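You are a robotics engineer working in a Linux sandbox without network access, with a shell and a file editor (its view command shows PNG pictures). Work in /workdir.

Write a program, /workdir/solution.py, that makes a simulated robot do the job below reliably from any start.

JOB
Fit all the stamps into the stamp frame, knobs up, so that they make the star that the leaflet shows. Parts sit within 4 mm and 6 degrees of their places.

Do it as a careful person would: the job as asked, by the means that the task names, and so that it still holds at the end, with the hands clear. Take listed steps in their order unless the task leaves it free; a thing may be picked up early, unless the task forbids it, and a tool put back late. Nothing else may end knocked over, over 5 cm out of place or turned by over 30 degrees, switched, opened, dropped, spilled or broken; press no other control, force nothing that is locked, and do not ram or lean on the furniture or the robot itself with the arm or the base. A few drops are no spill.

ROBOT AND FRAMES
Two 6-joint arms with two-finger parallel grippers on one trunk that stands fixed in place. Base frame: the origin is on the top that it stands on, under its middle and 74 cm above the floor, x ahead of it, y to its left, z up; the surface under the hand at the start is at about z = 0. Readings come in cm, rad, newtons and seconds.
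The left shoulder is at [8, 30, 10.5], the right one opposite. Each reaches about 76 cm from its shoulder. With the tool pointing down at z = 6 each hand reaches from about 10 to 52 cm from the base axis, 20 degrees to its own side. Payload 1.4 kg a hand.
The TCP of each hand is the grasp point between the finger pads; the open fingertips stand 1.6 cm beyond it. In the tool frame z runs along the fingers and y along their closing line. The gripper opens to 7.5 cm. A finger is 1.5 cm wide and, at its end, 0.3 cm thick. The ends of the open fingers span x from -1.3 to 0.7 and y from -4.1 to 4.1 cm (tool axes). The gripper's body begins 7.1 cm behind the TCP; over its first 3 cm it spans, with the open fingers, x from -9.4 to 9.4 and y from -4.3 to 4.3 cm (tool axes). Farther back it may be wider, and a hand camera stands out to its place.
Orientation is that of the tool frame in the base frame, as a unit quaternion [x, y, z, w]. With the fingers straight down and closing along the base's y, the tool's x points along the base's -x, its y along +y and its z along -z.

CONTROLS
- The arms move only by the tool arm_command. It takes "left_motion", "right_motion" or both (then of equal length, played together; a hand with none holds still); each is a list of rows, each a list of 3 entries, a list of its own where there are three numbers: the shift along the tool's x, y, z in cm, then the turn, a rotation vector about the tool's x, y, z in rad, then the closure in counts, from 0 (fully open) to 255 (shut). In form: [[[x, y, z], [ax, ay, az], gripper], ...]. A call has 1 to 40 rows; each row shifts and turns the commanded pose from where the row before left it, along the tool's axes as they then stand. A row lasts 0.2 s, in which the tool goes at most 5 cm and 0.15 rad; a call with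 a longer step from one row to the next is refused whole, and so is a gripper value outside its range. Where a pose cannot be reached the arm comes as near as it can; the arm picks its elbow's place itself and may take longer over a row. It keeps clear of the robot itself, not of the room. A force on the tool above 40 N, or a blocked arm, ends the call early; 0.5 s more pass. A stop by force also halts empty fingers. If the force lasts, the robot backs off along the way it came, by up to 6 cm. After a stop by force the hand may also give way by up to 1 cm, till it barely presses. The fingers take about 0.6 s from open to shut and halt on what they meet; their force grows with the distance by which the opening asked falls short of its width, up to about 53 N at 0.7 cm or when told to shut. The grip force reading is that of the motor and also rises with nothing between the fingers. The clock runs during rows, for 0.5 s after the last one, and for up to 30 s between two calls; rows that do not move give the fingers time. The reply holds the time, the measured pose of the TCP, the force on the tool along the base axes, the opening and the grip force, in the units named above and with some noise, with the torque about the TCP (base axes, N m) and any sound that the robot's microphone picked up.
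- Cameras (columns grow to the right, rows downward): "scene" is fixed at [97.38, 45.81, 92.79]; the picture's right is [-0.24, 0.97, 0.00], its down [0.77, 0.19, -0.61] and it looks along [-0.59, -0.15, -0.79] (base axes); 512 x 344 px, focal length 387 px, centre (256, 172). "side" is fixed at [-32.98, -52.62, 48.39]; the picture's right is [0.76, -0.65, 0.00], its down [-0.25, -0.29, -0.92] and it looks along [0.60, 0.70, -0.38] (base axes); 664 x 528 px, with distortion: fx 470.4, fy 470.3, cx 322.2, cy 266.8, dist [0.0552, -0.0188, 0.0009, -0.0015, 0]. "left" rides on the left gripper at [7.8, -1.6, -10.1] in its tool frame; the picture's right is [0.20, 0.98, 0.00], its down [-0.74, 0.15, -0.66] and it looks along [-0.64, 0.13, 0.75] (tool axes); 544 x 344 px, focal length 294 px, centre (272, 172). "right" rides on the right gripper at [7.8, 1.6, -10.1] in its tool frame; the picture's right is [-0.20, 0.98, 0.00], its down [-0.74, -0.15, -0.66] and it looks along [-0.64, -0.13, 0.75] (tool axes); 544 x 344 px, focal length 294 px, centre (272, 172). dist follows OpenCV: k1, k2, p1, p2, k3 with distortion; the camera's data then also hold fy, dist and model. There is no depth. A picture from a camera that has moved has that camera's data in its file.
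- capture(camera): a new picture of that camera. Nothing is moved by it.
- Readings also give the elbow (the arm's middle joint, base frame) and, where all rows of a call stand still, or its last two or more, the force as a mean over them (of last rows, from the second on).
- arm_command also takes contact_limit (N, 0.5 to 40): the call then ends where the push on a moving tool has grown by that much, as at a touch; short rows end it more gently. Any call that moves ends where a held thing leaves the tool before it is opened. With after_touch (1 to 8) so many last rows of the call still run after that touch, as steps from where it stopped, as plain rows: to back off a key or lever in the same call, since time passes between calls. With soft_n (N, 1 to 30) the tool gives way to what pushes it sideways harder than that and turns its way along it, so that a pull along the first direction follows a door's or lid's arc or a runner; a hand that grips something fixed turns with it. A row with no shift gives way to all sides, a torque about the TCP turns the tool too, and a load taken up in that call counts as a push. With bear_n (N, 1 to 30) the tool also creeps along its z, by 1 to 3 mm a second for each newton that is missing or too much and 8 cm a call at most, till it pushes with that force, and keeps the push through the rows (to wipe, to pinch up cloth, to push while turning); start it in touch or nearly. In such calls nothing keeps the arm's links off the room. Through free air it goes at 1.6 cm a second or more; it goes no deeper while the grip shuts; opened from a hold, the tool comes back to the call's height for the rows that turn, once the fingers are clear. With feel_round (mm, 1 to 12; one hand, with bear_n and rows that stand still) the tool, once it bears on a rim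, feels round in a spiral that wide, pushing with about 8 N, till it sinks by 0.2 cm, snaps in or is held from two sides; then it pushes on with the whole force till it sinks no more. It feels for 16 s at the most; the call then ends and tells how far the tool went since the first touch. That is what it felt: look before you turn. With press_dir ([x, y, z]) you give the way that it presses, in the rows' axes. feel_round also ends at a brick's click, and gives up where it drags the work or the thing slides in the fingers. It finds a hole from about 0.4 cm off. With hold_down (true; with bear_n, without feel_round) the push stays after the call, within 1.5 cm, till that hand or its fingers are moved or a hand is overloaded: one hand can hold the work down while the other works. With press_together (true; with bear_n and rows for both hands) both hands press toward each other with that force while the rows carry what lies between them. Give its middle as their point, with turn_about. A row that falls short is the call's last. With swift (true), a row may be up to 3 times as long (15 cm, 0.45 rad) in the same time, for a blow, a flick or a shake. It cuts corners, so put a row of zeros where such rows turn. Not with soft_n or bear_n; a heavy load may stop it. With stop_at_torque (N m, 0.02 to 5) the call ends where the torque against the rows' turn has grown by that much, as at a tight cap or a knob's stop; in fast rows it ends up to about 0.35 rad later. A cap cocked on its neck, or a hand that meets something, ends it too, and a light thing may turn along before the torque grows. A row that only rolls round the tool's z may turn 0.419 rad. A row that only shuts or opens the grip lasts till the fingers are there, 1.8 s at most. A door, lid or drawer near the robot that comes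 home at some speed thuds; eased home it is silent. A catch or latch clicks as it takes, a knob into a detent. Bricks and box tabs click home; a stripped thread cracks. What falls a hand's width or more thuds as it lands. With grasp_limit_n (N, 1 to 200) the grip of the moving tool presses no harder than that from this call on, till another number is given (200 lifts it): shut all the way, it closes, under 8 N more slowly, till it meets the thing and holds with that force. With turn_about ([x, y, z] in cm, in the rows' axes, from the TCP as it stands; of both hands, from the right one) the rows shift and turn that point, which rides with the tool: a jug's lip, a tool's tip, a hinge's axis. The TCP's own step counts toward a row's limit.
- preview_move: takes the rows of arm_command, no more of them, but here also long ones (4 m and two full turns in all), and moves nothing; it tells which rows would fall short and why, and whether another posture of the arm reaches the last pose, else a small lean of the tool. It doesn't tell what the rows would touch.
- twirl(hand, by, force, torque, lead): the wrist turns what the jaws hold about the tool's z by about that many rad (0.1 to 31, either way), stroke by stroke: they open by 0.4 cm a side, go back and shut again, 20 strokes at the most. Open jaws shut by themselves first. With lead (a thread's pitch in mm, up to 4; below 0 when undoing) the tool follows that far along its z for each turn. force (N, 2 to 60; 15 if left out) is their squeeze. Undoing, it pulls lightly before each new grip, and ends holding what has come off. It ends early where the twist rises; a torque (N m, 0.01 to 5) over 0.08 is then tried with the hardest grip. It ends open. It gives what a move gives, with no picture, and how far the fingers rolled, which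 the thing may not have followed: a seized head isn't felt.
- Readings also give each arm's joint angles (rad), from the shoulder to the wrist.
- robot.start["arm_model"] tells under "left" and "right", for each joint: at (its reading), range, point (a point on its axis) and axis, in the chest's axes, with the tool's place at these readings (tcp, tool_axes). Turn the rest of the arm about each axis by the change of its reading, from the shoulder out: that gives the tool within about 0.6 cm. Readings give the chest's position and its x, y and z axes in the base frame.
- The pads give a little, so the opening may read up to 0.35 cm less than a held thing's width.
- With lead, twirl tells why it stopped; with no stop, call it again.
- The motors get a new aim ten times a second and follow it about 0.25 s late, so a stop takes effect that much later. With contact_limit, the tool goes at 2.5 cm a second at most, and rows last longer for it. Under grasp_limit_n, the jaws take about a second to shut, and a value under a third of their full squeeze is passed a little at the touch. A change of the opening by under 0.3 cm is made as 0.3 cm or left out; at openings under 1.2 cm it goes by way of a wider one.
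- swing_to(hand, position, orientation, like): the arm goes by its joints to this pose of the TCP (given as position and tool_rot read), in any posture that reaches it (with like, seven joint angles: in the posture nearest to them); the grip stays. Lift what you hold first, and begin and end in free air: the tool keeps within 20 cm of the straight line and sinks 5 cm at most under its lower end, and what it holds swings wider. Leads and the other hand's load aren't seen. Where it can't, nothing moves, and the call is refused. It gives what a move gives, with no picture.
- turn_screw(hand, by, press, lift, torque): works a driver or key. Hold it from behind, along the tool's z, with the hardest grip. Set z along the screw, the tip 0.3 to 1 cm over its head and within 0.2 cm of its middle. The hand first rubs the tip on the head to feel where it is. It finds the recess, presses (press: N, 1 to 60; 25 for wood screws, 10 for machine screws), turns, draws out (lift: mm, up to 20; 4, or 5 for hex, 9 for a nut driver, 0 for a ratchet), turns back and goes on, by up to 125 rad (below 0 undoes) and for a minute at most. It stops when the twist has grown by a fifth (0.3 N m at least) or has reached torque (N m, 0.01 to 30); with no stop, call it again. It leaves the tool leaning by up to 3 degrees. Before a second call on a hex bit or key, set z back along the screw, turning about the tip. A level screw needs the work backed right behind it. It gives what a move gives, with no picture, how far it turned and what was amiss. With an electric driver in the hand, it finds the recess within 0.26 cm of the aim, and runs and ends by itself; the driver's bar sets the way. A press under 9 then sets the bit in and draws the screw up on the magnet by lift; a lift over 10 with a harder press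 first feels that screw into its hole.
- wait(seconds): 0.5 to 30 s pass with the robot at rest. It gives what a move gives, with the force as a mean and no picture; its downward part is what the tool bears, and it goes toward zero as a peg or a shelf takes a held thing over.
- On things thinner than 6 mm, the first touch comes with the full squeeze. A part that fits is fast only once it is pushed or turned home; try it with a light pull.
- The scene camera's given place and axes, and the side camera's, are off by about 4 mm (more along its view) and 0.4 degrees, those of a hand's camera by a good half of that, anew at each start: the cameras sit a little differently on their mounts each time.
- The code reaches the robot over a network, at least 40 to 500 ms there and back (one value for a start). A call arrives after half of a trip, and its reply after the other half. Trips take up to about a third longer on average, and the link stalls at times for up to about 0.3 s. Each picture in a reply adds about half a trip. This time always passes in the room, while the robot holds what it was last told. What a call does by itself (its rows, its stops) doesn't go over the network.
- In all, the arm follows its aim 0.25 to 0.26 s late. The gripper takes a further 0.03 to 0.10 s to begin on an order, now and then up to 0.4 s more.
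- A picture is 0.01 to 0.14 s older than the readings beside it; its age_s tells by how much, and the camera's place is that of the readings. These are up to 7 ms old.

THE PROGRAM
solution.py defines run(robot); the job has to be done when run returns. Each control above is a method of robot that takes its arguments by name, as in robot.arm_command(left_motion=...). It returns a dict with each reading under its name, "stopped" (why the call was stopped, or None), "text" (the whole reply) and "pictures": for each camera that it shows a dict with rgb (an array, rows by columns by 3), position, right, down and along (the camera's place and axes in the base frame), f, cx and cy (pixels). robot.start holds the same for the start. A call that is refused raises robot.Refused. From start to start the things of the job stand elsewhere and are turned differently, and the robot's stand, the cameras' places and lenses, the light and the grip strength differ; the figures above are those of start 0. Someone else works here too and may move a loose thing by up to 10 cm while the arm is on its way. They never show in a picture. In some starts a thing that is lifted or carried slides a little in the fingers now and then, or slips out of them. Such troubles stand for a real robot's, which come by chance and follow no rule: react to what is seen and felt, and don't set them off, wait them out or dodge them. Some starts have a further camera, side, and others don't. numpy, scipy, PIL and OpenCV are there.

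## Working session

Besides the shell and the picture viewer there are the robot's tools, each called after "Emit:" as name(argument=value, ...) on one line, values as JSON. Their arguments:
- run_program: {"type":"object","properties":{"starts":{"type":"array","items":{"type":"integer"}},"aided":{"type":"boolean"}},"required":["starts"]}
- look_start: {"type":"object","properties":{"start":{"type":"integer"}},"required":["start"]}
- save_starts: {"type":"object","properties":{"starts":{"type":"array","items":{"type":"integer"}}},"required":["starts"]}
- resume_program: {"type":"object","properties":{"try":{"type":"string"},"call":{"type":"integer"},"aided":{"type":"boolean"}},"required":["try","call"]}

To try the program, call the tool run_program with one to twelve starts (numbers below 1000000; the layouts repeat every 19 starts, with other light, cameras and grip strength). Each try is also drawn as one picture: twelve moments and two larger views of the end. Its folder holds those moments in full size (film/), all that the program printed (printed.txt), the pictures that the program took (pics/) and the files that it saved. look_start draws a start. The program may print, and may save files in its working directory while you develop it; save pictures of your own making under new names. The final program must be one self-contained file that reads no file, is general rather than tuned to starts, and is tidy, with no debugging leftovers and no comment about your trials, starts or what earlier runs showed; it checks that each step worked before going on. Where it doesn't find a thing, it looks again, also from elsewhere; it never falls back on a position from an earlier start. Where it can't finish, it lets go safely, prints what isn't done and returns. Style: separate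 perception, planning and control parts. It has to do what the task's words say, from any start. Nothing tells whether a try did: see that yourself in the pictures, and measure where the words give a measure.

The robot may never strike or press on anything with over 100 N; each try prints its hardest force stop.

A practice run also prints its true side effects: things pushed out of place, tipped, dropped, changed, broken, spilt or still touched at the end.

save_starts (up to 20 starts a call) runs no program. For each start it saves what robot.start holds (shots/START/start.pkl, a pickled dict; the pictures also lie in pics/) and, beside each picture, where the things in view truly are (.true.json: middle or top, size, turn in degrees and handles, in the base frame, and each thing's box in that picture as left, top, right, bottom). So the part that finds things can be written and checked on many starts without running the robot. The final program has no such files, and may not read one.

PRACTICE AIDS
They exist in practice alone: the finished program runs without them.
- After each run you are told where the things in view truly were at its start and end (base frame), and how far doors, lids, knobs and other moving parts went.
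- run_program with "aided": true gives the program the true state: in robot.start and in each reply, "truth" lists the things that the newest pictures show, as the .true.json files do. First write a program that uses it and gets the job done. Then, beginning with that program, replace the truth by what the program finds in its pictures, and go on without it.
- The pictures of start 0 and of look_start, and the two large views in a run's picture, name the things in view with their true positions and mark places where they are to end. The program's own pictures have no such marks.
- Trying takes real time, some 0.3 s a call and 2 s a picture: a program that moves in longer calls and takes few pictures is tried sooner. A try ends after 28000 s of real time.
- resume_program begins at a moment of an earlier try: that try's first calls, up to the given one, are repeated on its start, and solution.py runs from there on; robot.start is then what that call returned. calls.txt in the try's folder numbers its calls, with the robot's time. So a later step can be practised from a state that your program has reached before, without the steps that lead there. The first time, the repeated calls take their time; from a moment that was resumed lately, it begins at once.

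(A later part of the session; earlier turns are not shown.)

```bash
cd /workdir && cat src/f_paths.py src/g_moves.py
```

```text
# ======================================================================================
# Planning: free paths
# ======================================================================================

TRAVEL_HEIGHT = 11.2              # of the TCP: a held stamp passes over all knobs
LOW_MARGIN, TALL_MARGIN = 0.35, 1.5
JOINT_MARGIN, LEAST_BEND = 0.04, 0.15
STANCE_SCALE = np.array([35, 1, 1, 12, 20, 20])      # cm of hand travel for each unit of a stance
RAILING = box((71, 90), (-200, 200), (-10, 60))
WORKPLACE = 57.0                  # it reaches so far to either side of the leaflet's middle
# What stands on the next workplace to the right, with y counted from the leaflet's middle.
NEIGHBOURS = np.array([box((18, 42), (-200, -59), (0, 12)), box((24, 35), (-200, -62), (0, 22)),
                       box((50, 75), (-200, -56), (0, 27))])


def hand_balls(arm, opening):
    """Balls (x, y, z, radius) in the tool frame that cover the hand and its camera."""
    balls = list(itertools.product((-7.5, -4.4, -1.2), (-3.3, 0, 3.3), [-9.0], [2.0]))
    balls += [(WRIST[0, 0], 0, -12.5, 3.4), (*arm.mount[:3, 3], 1.9)]
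    balls += [(*arm.mount[:3, 3] * [share, share, 1.15], 1.5) for share in (0.35, 0.7)]
    for z in (1.1, 0.3, -0.6, -1.6, -2.8, -4.2, -5.8):
        back, front, thickness = (np.interp(-z, -FINGER[:, 0], size) for size in FINGER.T[1:])
        radius = max(0.45, 0.6 * thickness)
        balls += [(x, sign * (opening + thickness) / 2, z, radius)
                  for x in np.linspace(back + radius, front - radius, 3) for sign in (1, -1)]
    return np.array(balls)


def stance_of(arm, tool):
    """The wrist's azimuth and radius, the TCP's height, and the tool's roll, pitch and lean."""
    wrist = apply(tool, WRIST)[0] - arm.base
    azimuth = np.arctan2(wrist[1], wrist[0])
    turns = Rotation.from_matrix(about(Z, -azimuth) @ tool[:3, :3] @ DOWN).as_euler("ZYX")
    return np.r_[azimuth, norm(wrist[:2]), tool[2, 3], turns]


def tool_at(arm, stance):
    azimuth, radius, height, roll, pitch, lean = np.moveaxis(stance, -1, 0)
    rotation = about(Z, azimuth + roll) @ about(Y, pitch) @ about(X, lean) @ DOWN
    position = arm.base + stack(radius * np.cos(azimuth), radius * np.sin(azimuth), 0)
    position = position - rotation @ WRIST[0]
    position[..., 2] = height
    return pose(position, rotation)


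def detours(start, goal, count=120):
    """Lists of stances from start to goal: the direct one, then ever longer ones with two corners."""
    random = np.random.default_rng(0)
    shares = np.sort(random.choice([0, 0.5, 1], (count, 2, 3)), 1)[..., [0, 1, 1, 2, 2, 2]]
    corners = start + shares * (goal - start)
    corners[..., 0] += random.choice([0, 0, 0, -0.4, 0.4], (count, 1))
    corners[..., 1] = np.minimum(corners[..., 1], random.uniform(15, 50, (count, 1)))
    ways = [np.array([start, *pair, goal]) for pair in corners]
    return [[start, goal]] + sorted(ways, key=lambda way: norm(np.diff(way, axis=0) * STANCE_SCALE).sum())


def raised(tool, height):
    """The tool lifted by a height: straight up, or backing off as well if it lies very flat."""
    backing = np.maximum(0, norm(tool[..., :2, 2]) - 0.6)[..., None] * tool[..., :3, 2] * [1, 1, 0]
    return pose(np.asarray(height)[..., None] * (Z - 1.6 * backing)) @ tool


def hovering(tool):
    return raised(tool, np.maximum(0, TRAVEL_HEIGHT - tool[..., 2, 3]))


def viewing(tool, farther=0.0):
    """A hovering pose, more upright and drawn back, that shows the spot where the tool would be."""
    out = tool[:3, 2] * [1, 1, 0]
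    if out @ tool[:3, 0] > 0:
        return hovering(tool)
    upright = about(unit(np.cross(Z, out)), 0.4 * np.arcsin(min(1, norm(out))))
    position = tool[:3, 3] - 15 * out + farther * unit(tool[:3, 0] * [1, 1, 0])
    return pose(np.r_[position[:2], TRAVEL_HEIGHT], upright @ tool[:3, :3])


def straight(start, goal, count=8):
    return start @ from_twist(np.linspace(0, 1, count)[:, None] * to_twist(inverse(start) @ goal))


def joint_room(arm, q):
    """How far the joints are from their limits and the elbow from being stretched."""
    room = np.minimum(q - arm.limits[0], arm.limits[1] - q).min(-1)
    return np.minimum(room, q[..., 2] - ELBOW_BEND - LEAST_BEND)


class Space:
    """What one arm has to keep clear of."""

    def __init__(self, world, arm, opening, others, ignoring=()):
        self.arm, self.hand = arm, hand_balls(arm, opening)
        self.low = [body for body in (world.frame, *world.stamps)
                    if body and not body.missed and body.parent is not arm and body not in ignoring]
        self.load = np.vstack([np.zeros((0, 3))] + [apply(stamp.pose, stamp.shape.edges[::4, 0])
                                                    for stamp in world.stamps if stamp.parent is arm])
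        if world.leaflet:
            middle = world.leaflet.placed()[1, 3]
            leaflet = world.leaflet.solids()
        else:
            middle = 34.0
            leaflet = np.vstack([move_solids(pose([48, y, 0]), LEAFLET.solids) for y in (-40, 0, 40)])
        self.own_base = prism(circle(4.2) + arm.base[:2], 0, 14)[None]
        fixtures = [solid for solid in world.fixtures if distance_to(solid[None], arm.base + Z) > 0]
        self.tall = np.vstack([leaflet, move_solids(pose(middle * Y), NEIGHBOURS), [RAILING],
                               fixtures, *others])

    def clearance(self, tools):
        """For each pose of the tool, the room left beyond the margins; negative if there is none."""
        q = self.arm.readings_for(tools)
        _, points, axes = self.arm.links(q)
        hand, radii = apply(tools, self.hand[:, :3]), self.hand[:, 3]
        links = np.linspace(points[:, 1:4], points[:, 2:5], 5, axis=1).reshape(len(q), -1, 3)
        motor = points[:, 4:5] + 7 * axes[:, 4:5]
        tall = np.hstack([distance_to(self.tall, hand) - radii,
                          distance_to(self.tall, apply(tools, self.load)),
                          distance_to(self.tall, links) - 4.2, distance_to(self.tall, motor) - 3.4])
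        upper_arm = np.linspace(points[:, 1], points[:, 2], 7, axis=1)
        own = np.minimum(distance_to(self.own_base, hand),
                         norm(hand[:, :, None] - upper_arm[:, None]).min(-1) - 4.2)
        gaps = np.minimum(hand[..., 2], own - 0.6)
        for body in self.low:
            near = norm(hand - body.placed()[:3, 3]) < body.shape.radius + 7
            if near.any():
                gaps[near] = np.minimum(gaps[near], distance_to(body.solids(), hand[near]))
        return np.minimum.reduce([tall.min(1) - TALL_MARGIN, (gaps - radii).min(1) - LOW_MARGIN,
                                  50 * (joint_room(self.arm, q) - JOINT_MARGIN)])

    def lets_down(self, tool, spare=0.0):
        """Whether the tool can come down from travel height to this pose."""
        return self.clearance(straight(hovering(tool), tool, 6)).min() > spare

    def route(self, goal):
        """Legs of poses from where the tool is to a goal at travel height; None if there is none.

        A hand that begins too close to something may leave, if it gets no closer on the way."""
        start = hovering(self.arm.placed())
        for stances in detours(stance_of(self.arm, start), stance_of(self.arm, goal)):
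            legs = [tool_at(self.arm, np.linspace(a, b, 2 + int(norm((b - a) * STANCE_SCALE) / 1.5)))
                    for a, b in zip(stances, stances[1:])]
            room = self.clearance(np.concatenate([start[None], *legs]))
            free = np.maximum.accumulate(room > 0)
            if free[-1] and room[free].min() > 0 and room.min() > min(room[0], 0) - 0.3:
                return [straight(self.arm.placed(), start), *legs]
        return None


def parking_poses(world, arm):
    """Poses, best first, in which an arm is folded up out of the other's way."""
    outward = np.sign(arm.base[1])
    stances = [(outward * np.radians(azimuth), 18, 12.5, 0, -0.1, 0) for azimuth in (65, 40, 15, -10, -35)]
    tools = tool_at(arm, np.array(stances))
    return tools[Space(world, arm, 0, []).clearance(tools) > 0]


# ======================================================================================
# Planning: where to look
# ======================================================================================

class Search:
    """Chooses views that show most of the table that hasn't been searched yet."""
    RINGS = (18, 13, 0.0), (28, 14, 0.05), (37, 15, 0.1), (42, 14, 0.35)     # radius, height, tilt

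    def __init__(self, world):
        self.world, self.random = world, np.random.default_rng(world.pictures)
        self.spots = stack(np.arange(2, 70, 3.5)[:, None], np.arange(-90, 91, 3.5), 1.5).reshape(-1, 3)
        self.unseen = np.ones(len(self.spots))

    def shown(self, camera, solids):
        """Which spots a hand's camera at this pose shows well, past the fingers and these solids."""
        x, y, z = apply(inverse(camera), self.spots).T
        shown = (z > 5) & (np.abs(x) < 0.8 * z) & (np.abs(y) < 0.48 * z) & (norm(stack(x, y, z)) < 42)
        shown &= (np.abs(x) > 0.3 * z) | (y < 0.02 * z)
        shown[shown] = in_sight(camera[:3, 3], self.spots[shown], solids)
        return shown

    def screens(self, arm):
        world = self.world
        return np.vstack([world.fixtures, *([world.leaflet.solids()] if world.leaflet else []),
                          *(other.solids() for other in world.arms.values() if other is not arm)])

    def note(self, arm):
        self.unseen[self.shown(arm.camera.placed(), self.screens(arm))] *= 0.2

    def hopes(self):
        hopes = np.ones(len(self.spots))
        if self.world.leaflet:
            hopes *= np.abs(self.spots[:, 1] - self.world.leaflet.placed()[1, 3]) < WORKPLACE
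        for point, spread in self.world.doubts():
            hopes += 1500 / spread ** 2 * np.exp(-(norm(self.spots - point) / spread) ** 2 / 2)
        return hopes * self.unseen

    def views(self, active):
        """Arms and poses of their tools, the most rewarding first."""
        hopes, views = self.hopes(), []
        for arm in self.world.arms.values():
            stances = np.array([(azimuth, radius, height, 0, -tilt, 0) for radius, height, tilt in self.RINGS
                                for azimuth in np.arange(-1.6, 1.7, 0.2)])
            stances[:, [0, 1, 3]] += self.random.uniform(-1, 1, (len(stances), 3)) * [0.1, 2, 0.4]
            effort = 5 + 8 * (arm is not active) + norm(
                (stances - stance_of(arm, arm.placed())) * [3, 0.08, 0, 1.5, 1.5, 0])
            tools, screens = tool_at(arm, stances), self.screens(arm)
            views += [(hopes[self.shown(tool @ arm.mount, screens)].sum() / cost, arm, tool)
                      for tool, cost in zip(tools, effort)]
        return [view[1:] for view in sorted(views, key=lambda view: -view[0])]


# ======================================================================================
# Planning: which stamp goes where, and in which grip
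# ======================================================================================

PICK_OPENING, RELEASE_OPENING = 3.5, 2.6
PINCH_HEIGHT = 3.05               # where on the knob the pads take hold
SEATED_SHIFT, SEATED_TURN, SEATED_SLOPE = 0.33, np.radians(4.5), np.radians(3)
ENTRY_ROOM, LEAST_ROOM, SNUG_ROOM = 0.35, 0.1, 0.03
PLACING_TILTS = np.radians([21, 36])      # the steepest grips for the frame: preferred, at need


@dataclass(eq=False)
class Move:
    """One stamp's way, to a place in the frame or to a free spot on the table."""
    arm: ArmModel
    stamp: Body
    grip: np.ndarray              # the tool's pose in the stamp's frame
    place: Place = None
    turn: np.ndarray = None       # which of its like-looking turns the stamp gets at the place
    spot: np.ndarray = None
    cost: float = 0.0


def plate_corners(shape, placed):
    return apply(placed, at_height(shape.outline, 0))


def misfit(shape, placed, wanted):
    """How far, seen from above, the plate's corners are from where they are wanted, at most."""
    return norm((plate_corners(shape, placed) - plate_corners(shape, wanted))[..., :2]).max(-1)


def polygon_gap(a, b):
    """The gap between convex polygons (..., n, 2), negative where they overlap."""
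    def beyond(a, b):
        normals = unit((np.roll(a, -1, -2) - a)[..., ::-1] * [1, -1])
        heights = ((b[..., None, :, :] - a[..., None, :]) * normals[..., None, :]).sum(-1)
        return heights.min(-1).max(-1)

    return np.maximum(beyond(a, b), beyond(b, a))


def roomiest(place, neighbours, wanted):
    """The pose in the frame near a place's target that has up to so much room, and its room."""
    shape, best = STAMPS[place.colour], place.target
    steps = np.linspace(-1, 1, 17)
    grid = stack(steps[:, None, None], steps[:, None], 0.03 * steps[::4]).reshape(-1, 3)
    for scale in (1, 0.15):
        poses = best @ level_pose(*(scale * grid).T)
        corners = plate_corners(shape, poses)[..., :2]
        room = FRAME_INNER / 2 - np.abs(corners).max((1, 2))
        for other in neighbours:
            if norm(other.pose[:2, 3] - best[:2, 3]) < other.shape.radius + shape.radius + 1:
                room = np.minimum(room, polygon_gap(corners, plate_corners(other.shape, other.pose)[:, :2]))
        k = np.argmax(np.minimum(room, wanted) - 0.1 * misfit(shape, poses, place.target))
        best = poses[k]
    return best, room[k]


def knob_grips(arm):
    """Poses of the tool in a stamp's frame that pinch its knob, and what each one's tilt costs."""
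    heading, tilt = (grid.ravel() for grid in np.meshgrid(
        np.radians(np.arange(0, 360, 7.5)), np.radians([-20, -10, 0, 10, 20, 28, 35, 42, 48, 52, 55])))
    pinch = stack(-0.15, 0, 0.5 + 0.45 * np.sin(tilt))
    grips = tool_pose(PINCH_HEIGHT * Z, heading, tilt) @ pose(-pinch) @ inverse(arm.fingers.pose)
    return grips, 6 * (tilt - 0.1) ** 2


def strain(arm, tools):
    """How awkward it is for the arm to come down to each pose; infinite if it can't."""
    q = arm.readings_for(np.stack([tools, hovering(tools)]))
    room = joint_room(arm, q).min(0) - JOINT_MARGIN - 0.03
    cost = 0.04 / (np.maximum(room, 0) + 0.03) + 0.15 * q[0, ..., 5] ** 2 + (q[0, ..., 4] - QUARTER) ** 2
    return np.where(room > 0, cost, np.inf)


def cheapest_first(costs, most):
    order = np.argsort(costs, axis=None)[:most]
    return [np.unravel_index(k, costs.shape) for k in order if np.isfinite(costs.flat[k])]


class Planner:
    """Chooses the next move from what the world shows."""

    def __init__(self, world):
        self.world = world
        self.layouts = {way: star_places(way) for way in (True, False)}
        self.failed = []                          # moves that didn't work
        self.resettings = collections.Counter()   # how often each seated stamp was set anew

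    def failures(self, stamp=None, place=None):
        return sum(move.stamp is stamp or place is not None and move.place is place for move in self.failed)

    @property
    def places(self):
        return self.layouts[bool(self.world.red_on_right >= 0)]

    def in_frame(self):
        return [stamp for stamp in self.world.stamps
                if stamp.parent is self.world.frame and not stamp.missed]

    def seated(self):
        """The stamps that lie flat in their places, by place."""
        seats = {}
        for stamp, place in itertools.product(self.in_frame(), self.places):
            if stamp.shape.name == place.colour:
                offset = inverse(place.nominal) @ stamp.pose
                turn = np.angle(np.exp(1j * stamp.shape.turns * yaw_of(offset))) / stamp.shape.turns
                if norm(offset[:3, 3]) < SEATED_SHIFT and abs(turn) < SEATED_TURN \
                        and slope_of(offset) < SEATED_SLOPE:
                    seats[place] = stamp
        return seats

    def open_places(self):
        """The empty places of the leaflet's first unfinished step."""
        seats = self.seated()
        empty = [place for place in self.places if place not in seats]
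        return [place for place in empty if place.colour == empty[0].colour]

    def space(self, arm, opening, ignoring=()):
        """The space of an arm once the other is parked."""
        others = []
        for other in self.world.arms.values():
            if other is not arm:
                tools = parking_poses(self.world, other)
                others.append(other.solids(other.readings_for(tools[0]) if len(tools) else None))
        return Space(self.world, arm, opening, others, ignoring)

    def entry(self, place, stamp, wanted=ENTRY_ROOM):
        return roomiest(place, [other for other in self.in_frame() if other is not stamp], wanted)

    def grips(self, arm, stamp, placed):
        """The grips in which the arm could have the stamp, and their costs."""
        if stamp.parent is arm and placed is None:
            return inverse(stamp.pose)[None], np.zeros(1)
        grips, costs = knob_grips(arm)
        for failed in self.failed:
            if failed.stamp is stamp and failed.arm is arm:
                costs = costs + 2 * np.exp(-norm(to_twist(inverse(failed.grip) @ grips)[:, 3:]) / 0.3)
        return grips, costs + strain(arm, (stamp.placed() if placed is None else placed) @ grips)

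    def arms_for(self, stamp):
        return [stamp.parent] if isinstance(stamp.parent, ArmModel) else list(self.world.arms.values())

    def to_frame(self, stamp, places, tilt, spot=None):
        """The best move that takes a stamp straight to one of the places, from a spot if given."""
        moves, held = [], spot is None and isinstance(stamp.parent, ArmModel)
        source = stamp.placed() if spot is None else spot
        ends = list(itertools.product(places, stamp.shape.like_turns))
        goals = np.array([self.world.frame.placed() @ place.target @ turn for place, turn in ends])
        setbacks = np.array([0.7 * self.failures(place=place) for place, _ in ends])
        for arm in self.arms_for(stamp) if held else self.world.arms.values():
            grips, costs = self.grips(arm, stamp, spot)
            usable = np.isfinite(costs) & (grips[:, 2, 2] < -np.cos(tilt + 0.15 * held))
            if not usable.any():
                continue
            grips = grips[usable]
            costs = costs[usable] + strain(arm, goals[:, None] @ grips) + setbacks[:, None]
            picking = self.space(arm, PICK_OPENING, [stamp])
            placing = self.space(arm, RELEASE_OPENING, [stamp])
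            for end, k in cheapest_first(costs, 150):
                if (held or picking.lets_down(source @ grips[k], 0.1)) \
                        and placing.lets_down(goals[end] @ grips[k], -0.2 if held else 0.1):
                    moves.append(Move(arm, stamp, grips[k], *ends[end], cost=costs[end, k]))
                    break
        return min(moves, key=lambda move: move.cost, default=None)

    def best_grip(self, arm, stamp, ignoring=()):
        grips, costs = self.grips(arm, stamp, None)
        space = self.space(arm, PICK_OPENING, [stamp, *ignoring])
        for k in cheapest_first(costs, 300):
            if stamp.parent is arm or space.lets_down(stamp.placed() @ grips[k]):
                return Move(arm, stamp, grips[k], cost=costs[k])
        return None

    def free_spots(self, stamp):
        """Spots on the table with room for the stamp, and how unhandy each is for the frame's arm."""
        world = self.world
        spots = stack(np.arange(12, 50, 2.0)[:, None],
                      world.leaflet.placed()[1, 3] + np.arange(-42, 43, 2.0), 0).reshape(-1, 3)
        room = distance_to(world.solids(but=stamp), spots + Z) - stamp.shape.radius
        reach = {arm: norm(spots - arm.base) for arm in world.arms.values()}
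        free = (room > 1.2) & (np.min(list(reach.values()), 0) > 13 + stamp.shape.radius)
        if stamp.parent is None:
            free &= norm(spots - stamp.pose[:3, 3]) > 8
        placer = min(reach, key=lambda arm: norm(world.frame.placed()[:3, 3] - arm.base))
        costs = ((reach[placer] - 30) / 12) ** 2 + 1.5 / np.clip(room, 1, 4)
        for failed in self.failed:
            if failed.spot is not None:
                costs = costs + 2 * np.exp(-norm(spots - failed.spot[:3, 3]) / 5)
        return spots[free], (costs + norm(spots - stamp.placed()[:3, 3]) / 60)[free]

    def to_table(self, stamp, places=(), tilt=None):
        """The best move to a free spot; given places, to one from which the stamp gets there."""
        moves = [move for arm in self.arms_for(stamp) if (move := self.best_grip(arm, stamp))]
        spots, unhandy = self.free_spots(stamp)
        goals = pose(spots[:, None], about(Z, np.radians(np.arange(0, 360, 20))))
        for move in sorted(moves, key=lambda move: move.cost):
            costs = unhandy[:, None] + strain(move.arm, goals @ move.grip)
            space, trials = self.space(move.arm, PICK_OPENING, [stamp]), 0
            for k in cheapest_first(costs, 400):
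                if trials < 25 and space.lets_down(goals[k] @ move.grip, 0.1):
                    trials += 1
                    if not places or self.to_frame(stamp, places, tilt, goals[k]):
                        move.spot, move.cost = goals[k], move.cost + costs[k]
                        return move
        return None

    def deliver(self, stamps, places):
        """The best move that brings one of the stamps to one of the places, or nearer to it."""
        stamps = sorted(stamps, key=self.failures)
        for tilt in PLACING_TILTS:
            moves = [move for stamp in stamps if (move := self.to_frame(stamp, places, tilt))]
            if moves:
                return min(moves, key=lambda move: move.cost + self.failures(move.stamp))
            for stamp in stamps:
                if move := self.to_table(stamp, places, tilt):
                    return move
        return None

    def make_way(self, stamps):
        """A move that takes away a loose stamp which is in the way of picking one of these."""
        loose = [stamp for stamp in self.world.stamps if stamp.parent is None]
        for stamp, arm in itertools.product(stamps, self.world.arms.values()):
            if wish := self.best_grip(arm, stamp, loose):
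                for other in loose:
                    alone = self.space(arm, PICK_OPENING, [s for s in loose if s is not other] + [stamp])
                    if other is not stamp and not alone.lets_down(stamp.placed() @ wish.grip) \
                            and (move := self.to_table(other)):
                        return move
        return None

    def crowding(self, places):
        """A seated stamp that has to be set better before these places have room, with its place."""
        for place in places:
            if self.entry(place, None)[1] < LEAST_ROOM:
                offsets = {seat: min(misfit(stamp.shape, stamp.pose, seat.target @ turn)
                                     for turn in stamp.shape.like_turns) - 0.05 * self.resettings[stamp]
                           for seat, stamp in self.seated().items()
                           if self.entry(place, stamp)[1] > self.entry(place, None)[1] + 0.005}
                if offsets and max(offsets.values()) > 0.06:
                    return max(offsets, key=offsets.get)
        return None

    def strays(self):
        """The stamps that lie in the frame out of place, or anywhere askew, the highest first."""
        seated = self.seated().values()
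        strays = [stamp for stamp in self.world.stamps if not stamp.missed and stamp not in seated
                  and (stamp.parent is self.world.frame or slope_of(stamp.pose) > 0.15 or stamp.pose[2, 3] > 0.8)]
        return sorted(strays, key=lambda stamp: self.failures(stamp) - stamp.placed()[2, 3])

    def next_move(self):
        """The next move of an empty hand; None if there is none to be made."""
        places, seats = self.open_places(), self.seated()
        for stray in self.strays():
            if move := self.move_for(stray):
                return move
        if seat := self.crowding(places):
            self.resettings[seats[seat]] += 1
            if move := self.to_frame(seats[seat], [seat], PLACING_TILTS[-1]):
                return move
        stamps = [stamp for stamp in self.world.stamps if stamp.parent is None and not stamp.missed
                  and stamp.shape.name == places[0].colour]
        return self.deliver(stamps, places) or self.make_way(stamps)

    def move_for(self, stamp):
        """Where a held or stray stamp goes: toward its place if its step has come, else aside."""
        places = [place for place in self.open_places()
                  if place.colour == stamp.shape.name and self.entry(place, stamp)[1] > 0]
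        return (places and self.deliver([stamp], places)) or self.to_table(stamp)
```

```bash
cd /workdir && cat src/z_dev.py; cat mock.py; tail -5 solution.py; cat ov.py ev.py
```

```text
import pickle, time, os, traceback
np.set_printoptions(precision=2,suppress=True,linewidth=200)
class Recorder:
    def __init__(self, robot):
        self._r = robot; self.start = robot.start; self.Refused = robot.Refused
        self.n = 0; self.f = open('log.pkl', 'wb'); self.t=0
        pickle.dump(('start', {}, dict(robot.start), 0, None), self.f)
    def __getattr__(self, name):
        fn = getattr(self._r, name)
        def call(**kw):
            t = time.time(); r = fn(**kw); self.n += 1; self.t=r.get('t',self.t)
            pickle.dump((name, kw, dict(r), time.time() - t, None), self.f); self.f.flush()
            return r
        return call
REC=None
def say(*a):
    with open('trace.txt','a') as f: print(f'[{REC.n} {REC.t:.0f}s {time.time()-REC.t0:.0f}]',*a,file=f)
def overlay(look,shot,sc=1.5):
    im=cv2.resize(shot['rgb'][...,::-1],None,fx=sc,fy=sc,interpolation=cv2.INTER_CUBIC); pic=look.picture
    cam=inverse(look.arm.camera.placed()); txt=[]
    for b in look.world.things():
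        P=cam@b.placed(); e=facing_edges(b.shape,inverse(P)[:3,3]); pts=apply(P,e[:,0]); ok=(pts[:,2]>2)&pic.shows(pts)
        if not ok.any(): continue
        ok&=in_sight(np.zeros(3),pts,np.vstack([look.blockers(b),move_solids(P,b.shape.solids,-.09)]))
        if not ok.any(): continue
        f=look.fits.get(b); col=(0,255,0) if f else (0,0,255) if b.missed else (0,200,255)
        uv=pic.pixels(pts[ok])
        for p in uv: cv2.circle(im,tuple(np.round(((p+.5)*sc-.5)*16).astype(int)),12,col,-1,cv2.LINE_AA,4)
        if f: txt.append((uv.mean(0)*sc,f'{b.shape.name[0]}{f.matched*100:.0f}/{f.colour*100:.0f}'))
    im=np.ascontiguousarray(im[::-1,::-1])
    for p,t in txt:
        o=(int(im.shape[1]-p[0]),int(im.shape[0]-p[1])); cv2.putText(im,t,o,0,.4,(0,0,0),3,cv2.LINE_AA); cv2.putText(im,t,o,0,.4,(255,255,255),1,cv2.LINE_AA)
    return im
def where(b):
    P=b.placed(); return f'{b.shape.name}#{b.block.start}({P[0,3]:.1f},{P[1,3]:.1f},{P[2,3]:.2f},{np.degrees(yaw_of(P)):.0f}/{np.degrees(slope_of(P)):.1f})'
def patch(cls,name,before=None,after=None):
    old=getattr(cls,name)
    def new(*a,**k):
        if before: before(*a,**k)
        r=old(*a,**k)
        if after: after(r,*a,**k)
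        return r
    setattr(cls,name,new)
def seen(look,w,arm,shot):
    os.makedirs('ov',exist_ok=True); cv2.imwrite(f'ov/{REC.n:04d}.jpg',overlay(look,shot))
    h=w.held_by(arm)
    say('  look',arm.side[0],arm.placed()[:3,3],' '.join(f'{k.shape.name[:2]}{"*" if k.sightings==1 else ""}{"H" if k is h else ""}{f.matched*100:.0f}' for k,f in look.fits.items()),'|',' '.join('MISSED '+where(k) for k in w.things() if k.missed),where(h) if h else '',np.round(to_twist(h.pose@about_)[:3],2) if h else '')
about_=pose(PINCH_HEIGHT*Z)
def tell(tag):
    def f(job,m): say(tag,m.arm.side,where(m.stamp),'tilt',round(np.degrees(np.arccos(-m.grip[2,2]))),'cost',round(m.cost,2),'->',m.place.nominal[:2,3] if m.place else m.spot[:2,3])
    return f
def placed_(r,job,m):
    o=inverse(m.place.target@m.turn)@m.stamp.pose; say('PLACED',m.place.colour,'off',m.stamp.pose[:2,3]-m.place.target[:2,3],round(np.degrees(yaw_of(o)),1),'of',len(job.planner.seated()))
def run(robot):
    global REC
    REC=robot=Recorder(robot); REC.t0=time.time()
    patch(World,'observe',after=seen); patch(Job,'pick',tell('PICK')); patch(Job,'put_in_frame',tell('PUT'),placed_); patch(Job,'put_on_table',tell('RELAY'))
    patch(Job,'steer',after=lambda r,j,m,g,t,*a: say('  steer',round(r,3),'tol',round(t,3)))
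    patch(Driver,'grip',after=lambda r,d,arm,o: say('  grip',o,arm.opening))
    patch(Setback,'__init__',lambda s,*a: say('SETBACK',*a))
    patch(Job,'search',after=lambda r,j: j.world.lacking() and say('LACKING',[s.name for s in j.world.lacking()]))
    job=Job(robot)
    try:
        job.work(); job.finish()
    except Exception:
        say(traceback.format_exc()); print(traceback.format_exc())
    for b in job.world.things(): say(where(b))
import sys,time,traceback; import sol; from sol import *; from viz import truth_poses; from common import start,truth
np.set_printoptions(precision=1,suppress=True,linewidth=200)
class Fake:
    class Refused(Exception): pass
    def __init__(s,i):
        s.start=start(i); s.cmd={k:read_pose(s.start,k) for k in ('left','right')}; s.base={k:np.r_[s.start['arm_model'][k]['point'][0][:2],0] for k in s.cmd}
        s.q={k:joints_of(s.base[k],s.cmd[k]) for k in s.cmd}; s.w={k:7.5 for k in s.cmd}; s.t=0; s.pics=0; s.calls=0
    def capture(s,camera): s.pics+=1; return {'pictures':{camera:None}}
    def arm_command(s,**kw):
        s.calls+=1
        for k,rows in kw.items():
            k=k.split('_')[0]; assert 1<=len(rows)<=40
            for p,r,g in rows:
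                assert norm(np.array(p))<=5 and norm(np.array(r))<=.15,(p,r)
                s.cmd[k]=s.cmd[k]@from_twist(np.r_[p,r]); x=joints_of(s.base[k],s.cmd[k])-s.q[k]; s.q[k]=s.q[k]+x-FRICTION*np.tanh(x/FRICTION); s.t+=.2
            s.w[k]=7.5*(1-g/255); T=chain(s.base[k],s.q[k])[0]
            if s.w[k]<1.4 and any(b.parent is s.world.arms[k] or norm(apply(b.placed(),np.array([3.05*Z]))[0]-T[:3,3])<1.5 for b in s.world.stamps): s.w[k]=1.4
        s.t+=.7; out={'stopped':None,'text':''}
        for k in s.cmd:
            T=chain(s.base[k],s.q[k])[0]; out[k+'_position']=T[:3,3]; out[k+'_tool_rot']=Rotation.from_matrix(T[:3,:3]).as_quat(); out[k+'_grip_width']=s.w[k]
        return out
def layout(i,rng):
    out=[];n=0
    for k,T in truth_poses(truth(i)):
        T=level_pose(*T[:2,3],yaw_of(T))
        if k=='frame': out.append((FRAME,T)); y0=round(T[1,3]/10)*10; out.append((LEAFLET,level_pose(51,y0+1,0)))
        else:
            c={'sq':'blue','lt':'white','ysq':'yellow'}.get(k) or ('red','teal')[(n:=n+1)%2]; out.append((STAMPS[c],T))
    for c,shape in STAMPS.items():
        while sum(s is shape for s,_ in out)<(1 if c=='yellow' else 4):
            p=np.array([rng.uniform(10,52),y0+rng.uniform(-52,52),0])
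            if distance_to(np.vstack([move_solids(T,s.solids) for s,T in out]),p+.5*Z)>shape.radius+2 and min(norm(p-[6,30,0]),norm(p-[6,-30,0]),norm(p))>12+shape.radius: out.append((shape,level_pose(*p[:2],rng.uniform(0,6.3))))
    return out
def main(i,verbose):
    rob=Fake(i); todo=layout(i,np.random.default_rng(i)); log=[]
    def observe(w,arm,shot):
        rob.world=w; w.pictures+=1; cam=arm.camera.placed()
        def vis(shape,T):
            x,y,z=apply(inverse(cam)@T,shape.edges[:,0]).T; ok=(z>3)&(abs(x)<.9*z)&(abs(y)<.57*z)&(norm(stack(x,y,z))<50)
            if arm.opening<1 and not w.held_by(arm): ok&=(abs(x)>.25*z)|(y<.05*z)
            return ok.mean()>(.6 if shape.is_stamp else .2)
        for k,(shape,T) in list(enumerate(todo))[::-1]:
            if vis(shape,T):
                b=Body(shape,None,T); w.filter.add(b,LEVEL); todo.pop(k); w.stamps.append(b) if shape.is_stamp else setattr(w,shape.name,b)
        class L: fits={}
        for b in w.things():
            if vis(b.shape,b.placed()):
                b.sightings+=1; b.last_seen=w.pictures; L.fits[b]=1
                w.red_on_right+=b.shape is LEAFLET; w.frame_lead+=.15*(b.shape is FRAME)
        return L
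    World.observe=observe; job=Job(rob)
    for name in ('pick','put_in_frame','put_on_table','search'):
        def wrap(name,old):
            def f(m=None):
                if name=='search':
                    p=rob.pics; old()
                    if rob.pics>p: log.append(f'search{rob.pics-p}')
                    return
                if verbose: print(name,m.arm.side,m.stamp.shape.name,m.stamp.placed()[:3,3],round(np.degrees(np.arccos(-m.grip[2,2]))),round(m.cost,1),m.place.nominal[:2,3] if m.place else m.spot[:2,3],round(rob.t),round(time.process_time()-t0,1))
                if name=='put_on_table': log.append(f'{m.arm.side[0]}{np.degrees(np.arccos(-m.grip[2,2])):.0f}')
                return old(m)
            return f
        setattr(job,name,wrap(name,getattr(job,name)))
    t0=time.process_time(); sol.MOST_SETBACKS=3
    job.work(); job.finish(); print(i,'t',round(rob.t),'calls',rob.calls,'pics',rob.pics,'cpu',round(time.process_time()-t0),*log,flush=True)
if __name__=='__main__':
    for i in sys.argv[1:]: main(int(i),len(sys.argv)==2)
        job.work(); job.finish()
    except Exception:
        say(traceback.format_exc()); print(traceback.format_exc())
    for b in job.world.things(): say(where(b))
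MOST_SETBACKS=8
import sys,cv2,numpy as np
run=sys.argv[1]; ims=[]
for n in sys.argv[2:]:
    im=cv2.imread(f'runs/{run}/ov/{int(n):04d}.jpg'); cv2.putText(im,n,(5,20),0,.7,(255,0,255),2); ims.append(im)
if len(ims)>4: ims=[cv2.resize(i,None,fx=.7,fy=.7,interpolation=cv2.INTER_AREA) for i in ims]
c=1 if len(ims)==1 else 2 if len(ims)<=4 else 3
while len(ims)%c: ims.append(ims[0]*0)
cv2.imwrite('v/a.png',np.vstack([np.hstack(ims[k:k+c]) for k in range(0,len(ims),c)]))
# errors of held and seated stamps relative to the frame, against the truth of an aided log
import sys; from rp import *
for a in sys.argv[2:]:
    if '=' in a: exec(a,sol.__dict__)
CEN={'white':(0,.827,2),'red':(0,-1.157,2),'teal':(0,-1.157,2),'blue':(0,0,2),'yellow':(0,0,2)}
rows=[];seat=[];offs=[];SH=[]
_fs=Look.find_shifted
def fs(s,b,f):
    P=b.placed(); r=_fs(s,b,f)
    if r: SH.append(f"{s.world.pictures}{b.shape.name[:2]}{chr(72)*(b.parent is s.arm)}:{f.matched:.2f}>{s.fits[b].matched:.2f}:{norm(b.placed()[:3,3]-P[:3,3]):.2f}")
    return r
Look.find_shifted=fs
def on(i,w,look,r):
    tr=r.get('truth',[]); 
    if not w.frame: return
    F=[t for t in tr if t['name']=='stamp frame']
    if F: on.F=F[0]
    if not hasattr(on,'F'): return
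    F=on.F; Pf=w.frame.placed(); k=np.round((yaw_of(Pf)-np.radians(F['yaw']))/QUARTER)
    Tf=level_pose(*F['centre'][:2],np.radians(F['yaw'])+k*QUARTER)
    h=w.held_by(look.arm)
    for s in w.stamps:
        if not(s is h and s.placed()[2,3]<4.3 and w.support(s.placed()[:3,3])[0] or s.parent is w.frame and not s.missed and s in look.fits): continue
        P=Tf@inverse(Pf)@s.placed(); c=apply(P,np.array([CEN[s.shape.name]]))[0]
        t=min((t for t in tr if 'stamp' in t['name'] and t['name']!='stamp frame'),key=lambda t:norm(t['centre']-c),default=None)
        if t is None or norm(t['centre']-c)>1.3: continue
        d=c-t['centre']; ray=unit((c-look.arm.camera.placed()[:3,3])*[1,1,0])
        if s is h: rows.append((i,s.shape.name,d@ray,d@np.cross(Z,ray),d[2],np.degrees(slope_of(P)),t['tilt'],w.frame in look.fits))
        else: seat.append((i,d@ray,d@np.cross(Z,ray),d[2]))
    offs.append((i,*(Pf[:3,3]-Tf[:3,3]),np.degrees(yaw_of(inverse(Tf)@Pf))))
run,end=sys.argv[1].split(':'); w=replay(run,int(end),on)
if 'v' in sys.argv:
    for r in rows: print(r[0],r[1],np.array(r[2:7]),r[7])
for names in (('blue',),('white',),('red','teal'),('yellow',)):
    a=np.array([r[2:] for r in rows if r[1] in names],float)
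    if len(a): print(names,len(a),'along,aside,z mean',a[:,:3].mean(0),'sd',a[:,:3].std(0),'tilt est/true',a[:,3:5].mean(0),'true max',a[:,4].max(),'frame fitted',a[:,5].mean().round(2))
s=np.array(seat); print('seated',len(s),s[:,1:].mean(0),s[:,1:].std(0)); o=np.array(offs); print('frame',o[:,1:].mean(0),o[:,1:].std(0),np.abs(o[:,1:]).max(0))
print('shifted',SH)
```

Emit:
run_program(starts=[3,1], aided=true)

```text
start 3: the program ran to its end; ended at 1130 s after 832 calls; force stops 0; side effects: qs point a1 is still touched; picture: runs/009_start3/film.png
truly, at the start (base frame, cm): stamp frame middle [30.8, 20.0, 1.3], turned -89.0 degrees; small square stamp middle [27.9, -11.2, 2.0], turned 167.0 degrees; small square stamp middle [50.2, 61.8, 2.0], turned 158.0 degrees; small square stamp middle [57.0, -10.0, 2.0], turned 28.0 degrees; small square stamp middle [40.6, 52.2, 2.0], turned 162.0 degrees; large triangle stamp middle [10.4, 4.3, 2.0], turned 111.0 degrees; large triangle stamp middle [38.5, 40.5, 2.0], turned -99.0 degrees; large triangle stamp middle [44.0, -0.5, 2.0], turned 82.0 degrees; large triangle stamp middle [11.0, 51.0, 2.0], turned 70.0 degrees; small triangle stamp middle [37.2, -21.2, 2.0], turned -149.0 degrees; small triangle stamp middle [21.1, 63.3, 2.0], turned 97.0 degrees; small triangle stamp middle [25.0, -21.4, 2.0], turned 140.0 degrees; small triangle stamp middle [54.4, 51.8, 2.0], turned 175.0 degrees; small triangle stamp middle [41.8, -12.6, 2.0], turned 26.0 degrees; small triangle stamp middle [47.4, -26.3, 2.0], turned -61.0 degrees; small triangle stamp middle [37.4, 62.7, 2.0], turned 138.0 degrees
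truly, at the end (base frame, cm): stamp frame middle [30.8, 20.0, 1.3], turned -89.0 degrees; small square stamp middle [38.6, 12.5, 3.6], turned -179.0 degrees; small square stamp middle [38.2, 27.9, 3.6], turned 91.0 degrees; small square stamp middle [22.9, 27.5, 3.6], turned -179.0 degrees; small square stamp middle [23.2, 12.1, 3.6], turned 91.0 degrees; large triangle stamp middle [23.1, 19.8, 3.6], turned -89.0 degrees; large triangle stamp middle [30.7, 27.7, 3.6], turned -179.0 degrees; large triangle stamp middle [38.5, 20.5, 3.6], turned 91.0 degrees; large triangle stamp middle [31.0, 12.3, 3.6], turned 1.0 degrees; small triangle stamp middle [28.3, 12.2, 3.6], turned -89.0 degrees; small triangle stamp middle [40.4, 18.8, 10.0], turned 1.0 degrees; small triangle stamp middle [23.0, 22.4, 3.6], turned -179.0 degrees; small triangle stamp middle [33.3, 27.7, 3.6], turned 91.0 degrees; small triangle stamp middle [28.1, 27.6, 3.6], turned 2.0 degrees; small triangle stamp middle [33.6, 12.3, 3.6], turned -178.0 degrees; small triangle stamp middle [23.1, 17.2, 3.6], turned 91.0 degrees
Setback: the stamp lies differently than planned
Setback: stopped in row 11 (right hand): the held thing left the tool; the commanded pose is now the measured one
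Setback: the stamp has caught on an edge
Setback: the stamp has caught on an edge
Setback: the red one isn't where it was expected
Setback: the stamp has caught on an edge
Setback: the stamp has caught on an edge
Traceback (most recent call last):
  File "solution.py", line 2046, in run
    job.work(); job.finish()
    ~~~~~~~~^^
  File "solution.py", line 1944, in work
    if self.step():
       ~~~~~~~~~^^
  File "solution.py", line 1927, in step
    self.attempt(self.put_in_frame if move.place else self.put_on_table, move)
    ~~~~~~~~~~~~^^^^^^^^^^^^^^^^^^^^^^^^^^^^^^^^^^^^^^^^^^^^^^^^^^^^^^^^^^^^^^
  File "solution.py", line 1932, in attempt
    action(move)
    ~~~~~~^^^^^^
  File "solution.py", line 2022, in new
    r=old(*a,**k)
  File "solution.py", line 1846, in put_in_frame
    self.see(arm, stamp, frame)
    ~~~~~~~~^^^^^^^^^^^^^^^^^^^
  File "solution.py", line 1766, in see
    fits = self.driver.look(arm).fits
           ~~~~~~~~~~~~~~~~^^^^^
  File "solution.py", line 1612, in look
    return self.world.observe(arm, self.robot.capture(camera=arm.side)["pictures"][arm.side])
           ~~~~~~~~~~~~~~~~~~^^^^^^^^^^^^^^^^^^^^^^^^^^^^^^^^^^^^^^^^^^^^^^^^^^^^^^^^^^^^^^^^
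  File "solution.py", line 2022, in new
    r=old(*a,**k)
  File "solution.py", line 865, in observe
    look.find_fallen(stamp)
    ~~~~~~~~~~~~~~~~^^^^^^^
  File "solution.py", line 1049, in find_fallen
    explained = ~in_sight(camera[:3, 3], 1.4 * probes - 0.4 * camera[:3, 3], known)
                 ~~~~~~~~^^^^^^^^^^^^^^^^^^^^^^^^^^^^^^^^^^^^^^^^^^^^^^^^^^^^^^^^^^
  File "solution.py", line 134, in in_sight
    rate = np.tensordot(points - eye, solids[..., :3], (1, 2))
ValueError: shape-mismatch for sum

start 1: the program ran to its end; ended at 775 s after 443 calls; force stops 0; side effects: none; picture: runs/009_start1/film.png
truly, at the start (base frame, cm): stamp frame middle [32.0, 30.3, 1.3], turned -83.0 degrees; small square stamp middle [14.1, 12.2, 2.0], turned -97.0 degrees; small square stamp middle [40.3, 84.4, 2.0], turned -49.0 degrees; small square stamp middle [9.9, -5.0, 2.0], turned 56.0 degrees; small square stamp middle [9.0, 51.1, 2.0], turned 138.0 degrees; large triangle stamp middle [32.4, -15.3, 2.0], turned 170.0 degrees; large triangle stamp middle [39.6, 51.2, 2.0], turned -94.0 degrees; large triangle stamp middle [46.8, 9.4, 2.0], turned 77.0 degrees; large triangle stamp middle [31.4, 67.7, 2.0], turned -1.0 degrees; small triangle stamp middle [33.2, 12.5, 2.0], turned 64.0 degrees; small triangle stamp middle [17.5, 77.8, 2.0], turned -176.0 degrees; small triangle stamp middle [37.5, -4.6, 2.0], turned -45.0 degrees; small triangle stamp middle [65.4, 63.3, 2.0], turned -26.0 degrees; small triangle stamp middle [56.9, 0.4, 2.0], turned -95.0 degrees; small triangle stamp middle [38.2, -23.6, 2.0], turned -118.0 degrees; small triangle stamp middle [17.9, 64.2, 2.0], turned 79.0 degrees
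truly, at the end (base frame, cm): stamp frame middle [32.0, 30.3, 1.3], turned -83.0 degrees; small square stamp middle [25.3, 21.7, 3.6], turned -83.0 degrees; small square stamp middle [40.5, 23.6, 3.6], turned -83.0 degrees; small square stamp middle [38.7, 38.7, 3.6], turned 97.0 degrees; small square stamp middle [23.4, 37.0, 3.6], turned 97.0 degrees; large triangle stamp middle [31.3, 37.9, 3.6], turned -173.0 degrees; large triangle stamp middle [24.5, 29.5, 3.6], turned -83.0 degrees; large triangle stamp middle [39.6, 31.2, 3.6], turned 97.0 degrees; large triangle stamp middle [33.0, 22.6, 3.6], turned 7.0 degrees; small triangle stamp middle [33.2, 12.5, 2.0], turned 64.0 degrees; small triangle stamp middle [33.8, 37.9, 3.6], turned 97.0 degrees; small triangle stamp middle [30.5, 22.3, 3.6], turned -83.0 degrees; small triangle stamp middle [39.9, 28.7, 3.6], turned 7.0 degrees; small triangle stamp middle [56.9, 0.4, 2.0], turned -95.0 degrees; small triangle stamp middle [38.2, -23.6, 2.0], turned -118.0 degrees; small triangle stamp middle [17.9, 64.2, 2.0], turned 79.0 degrees
Setback: no way is free
Setback: the blue one isn't where it was expected
Setback: no stamp can be fetched
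Setback: no stamp can be fetched
Setback: no stamp can be fetched
Setback: no stamp can be fetched
Setback: no stamp can be fetched
Setback: no stamp can be fetched
Setback: no stamp can be fetched
Not in place: red, teal, teal, teal, teal, yellow
```

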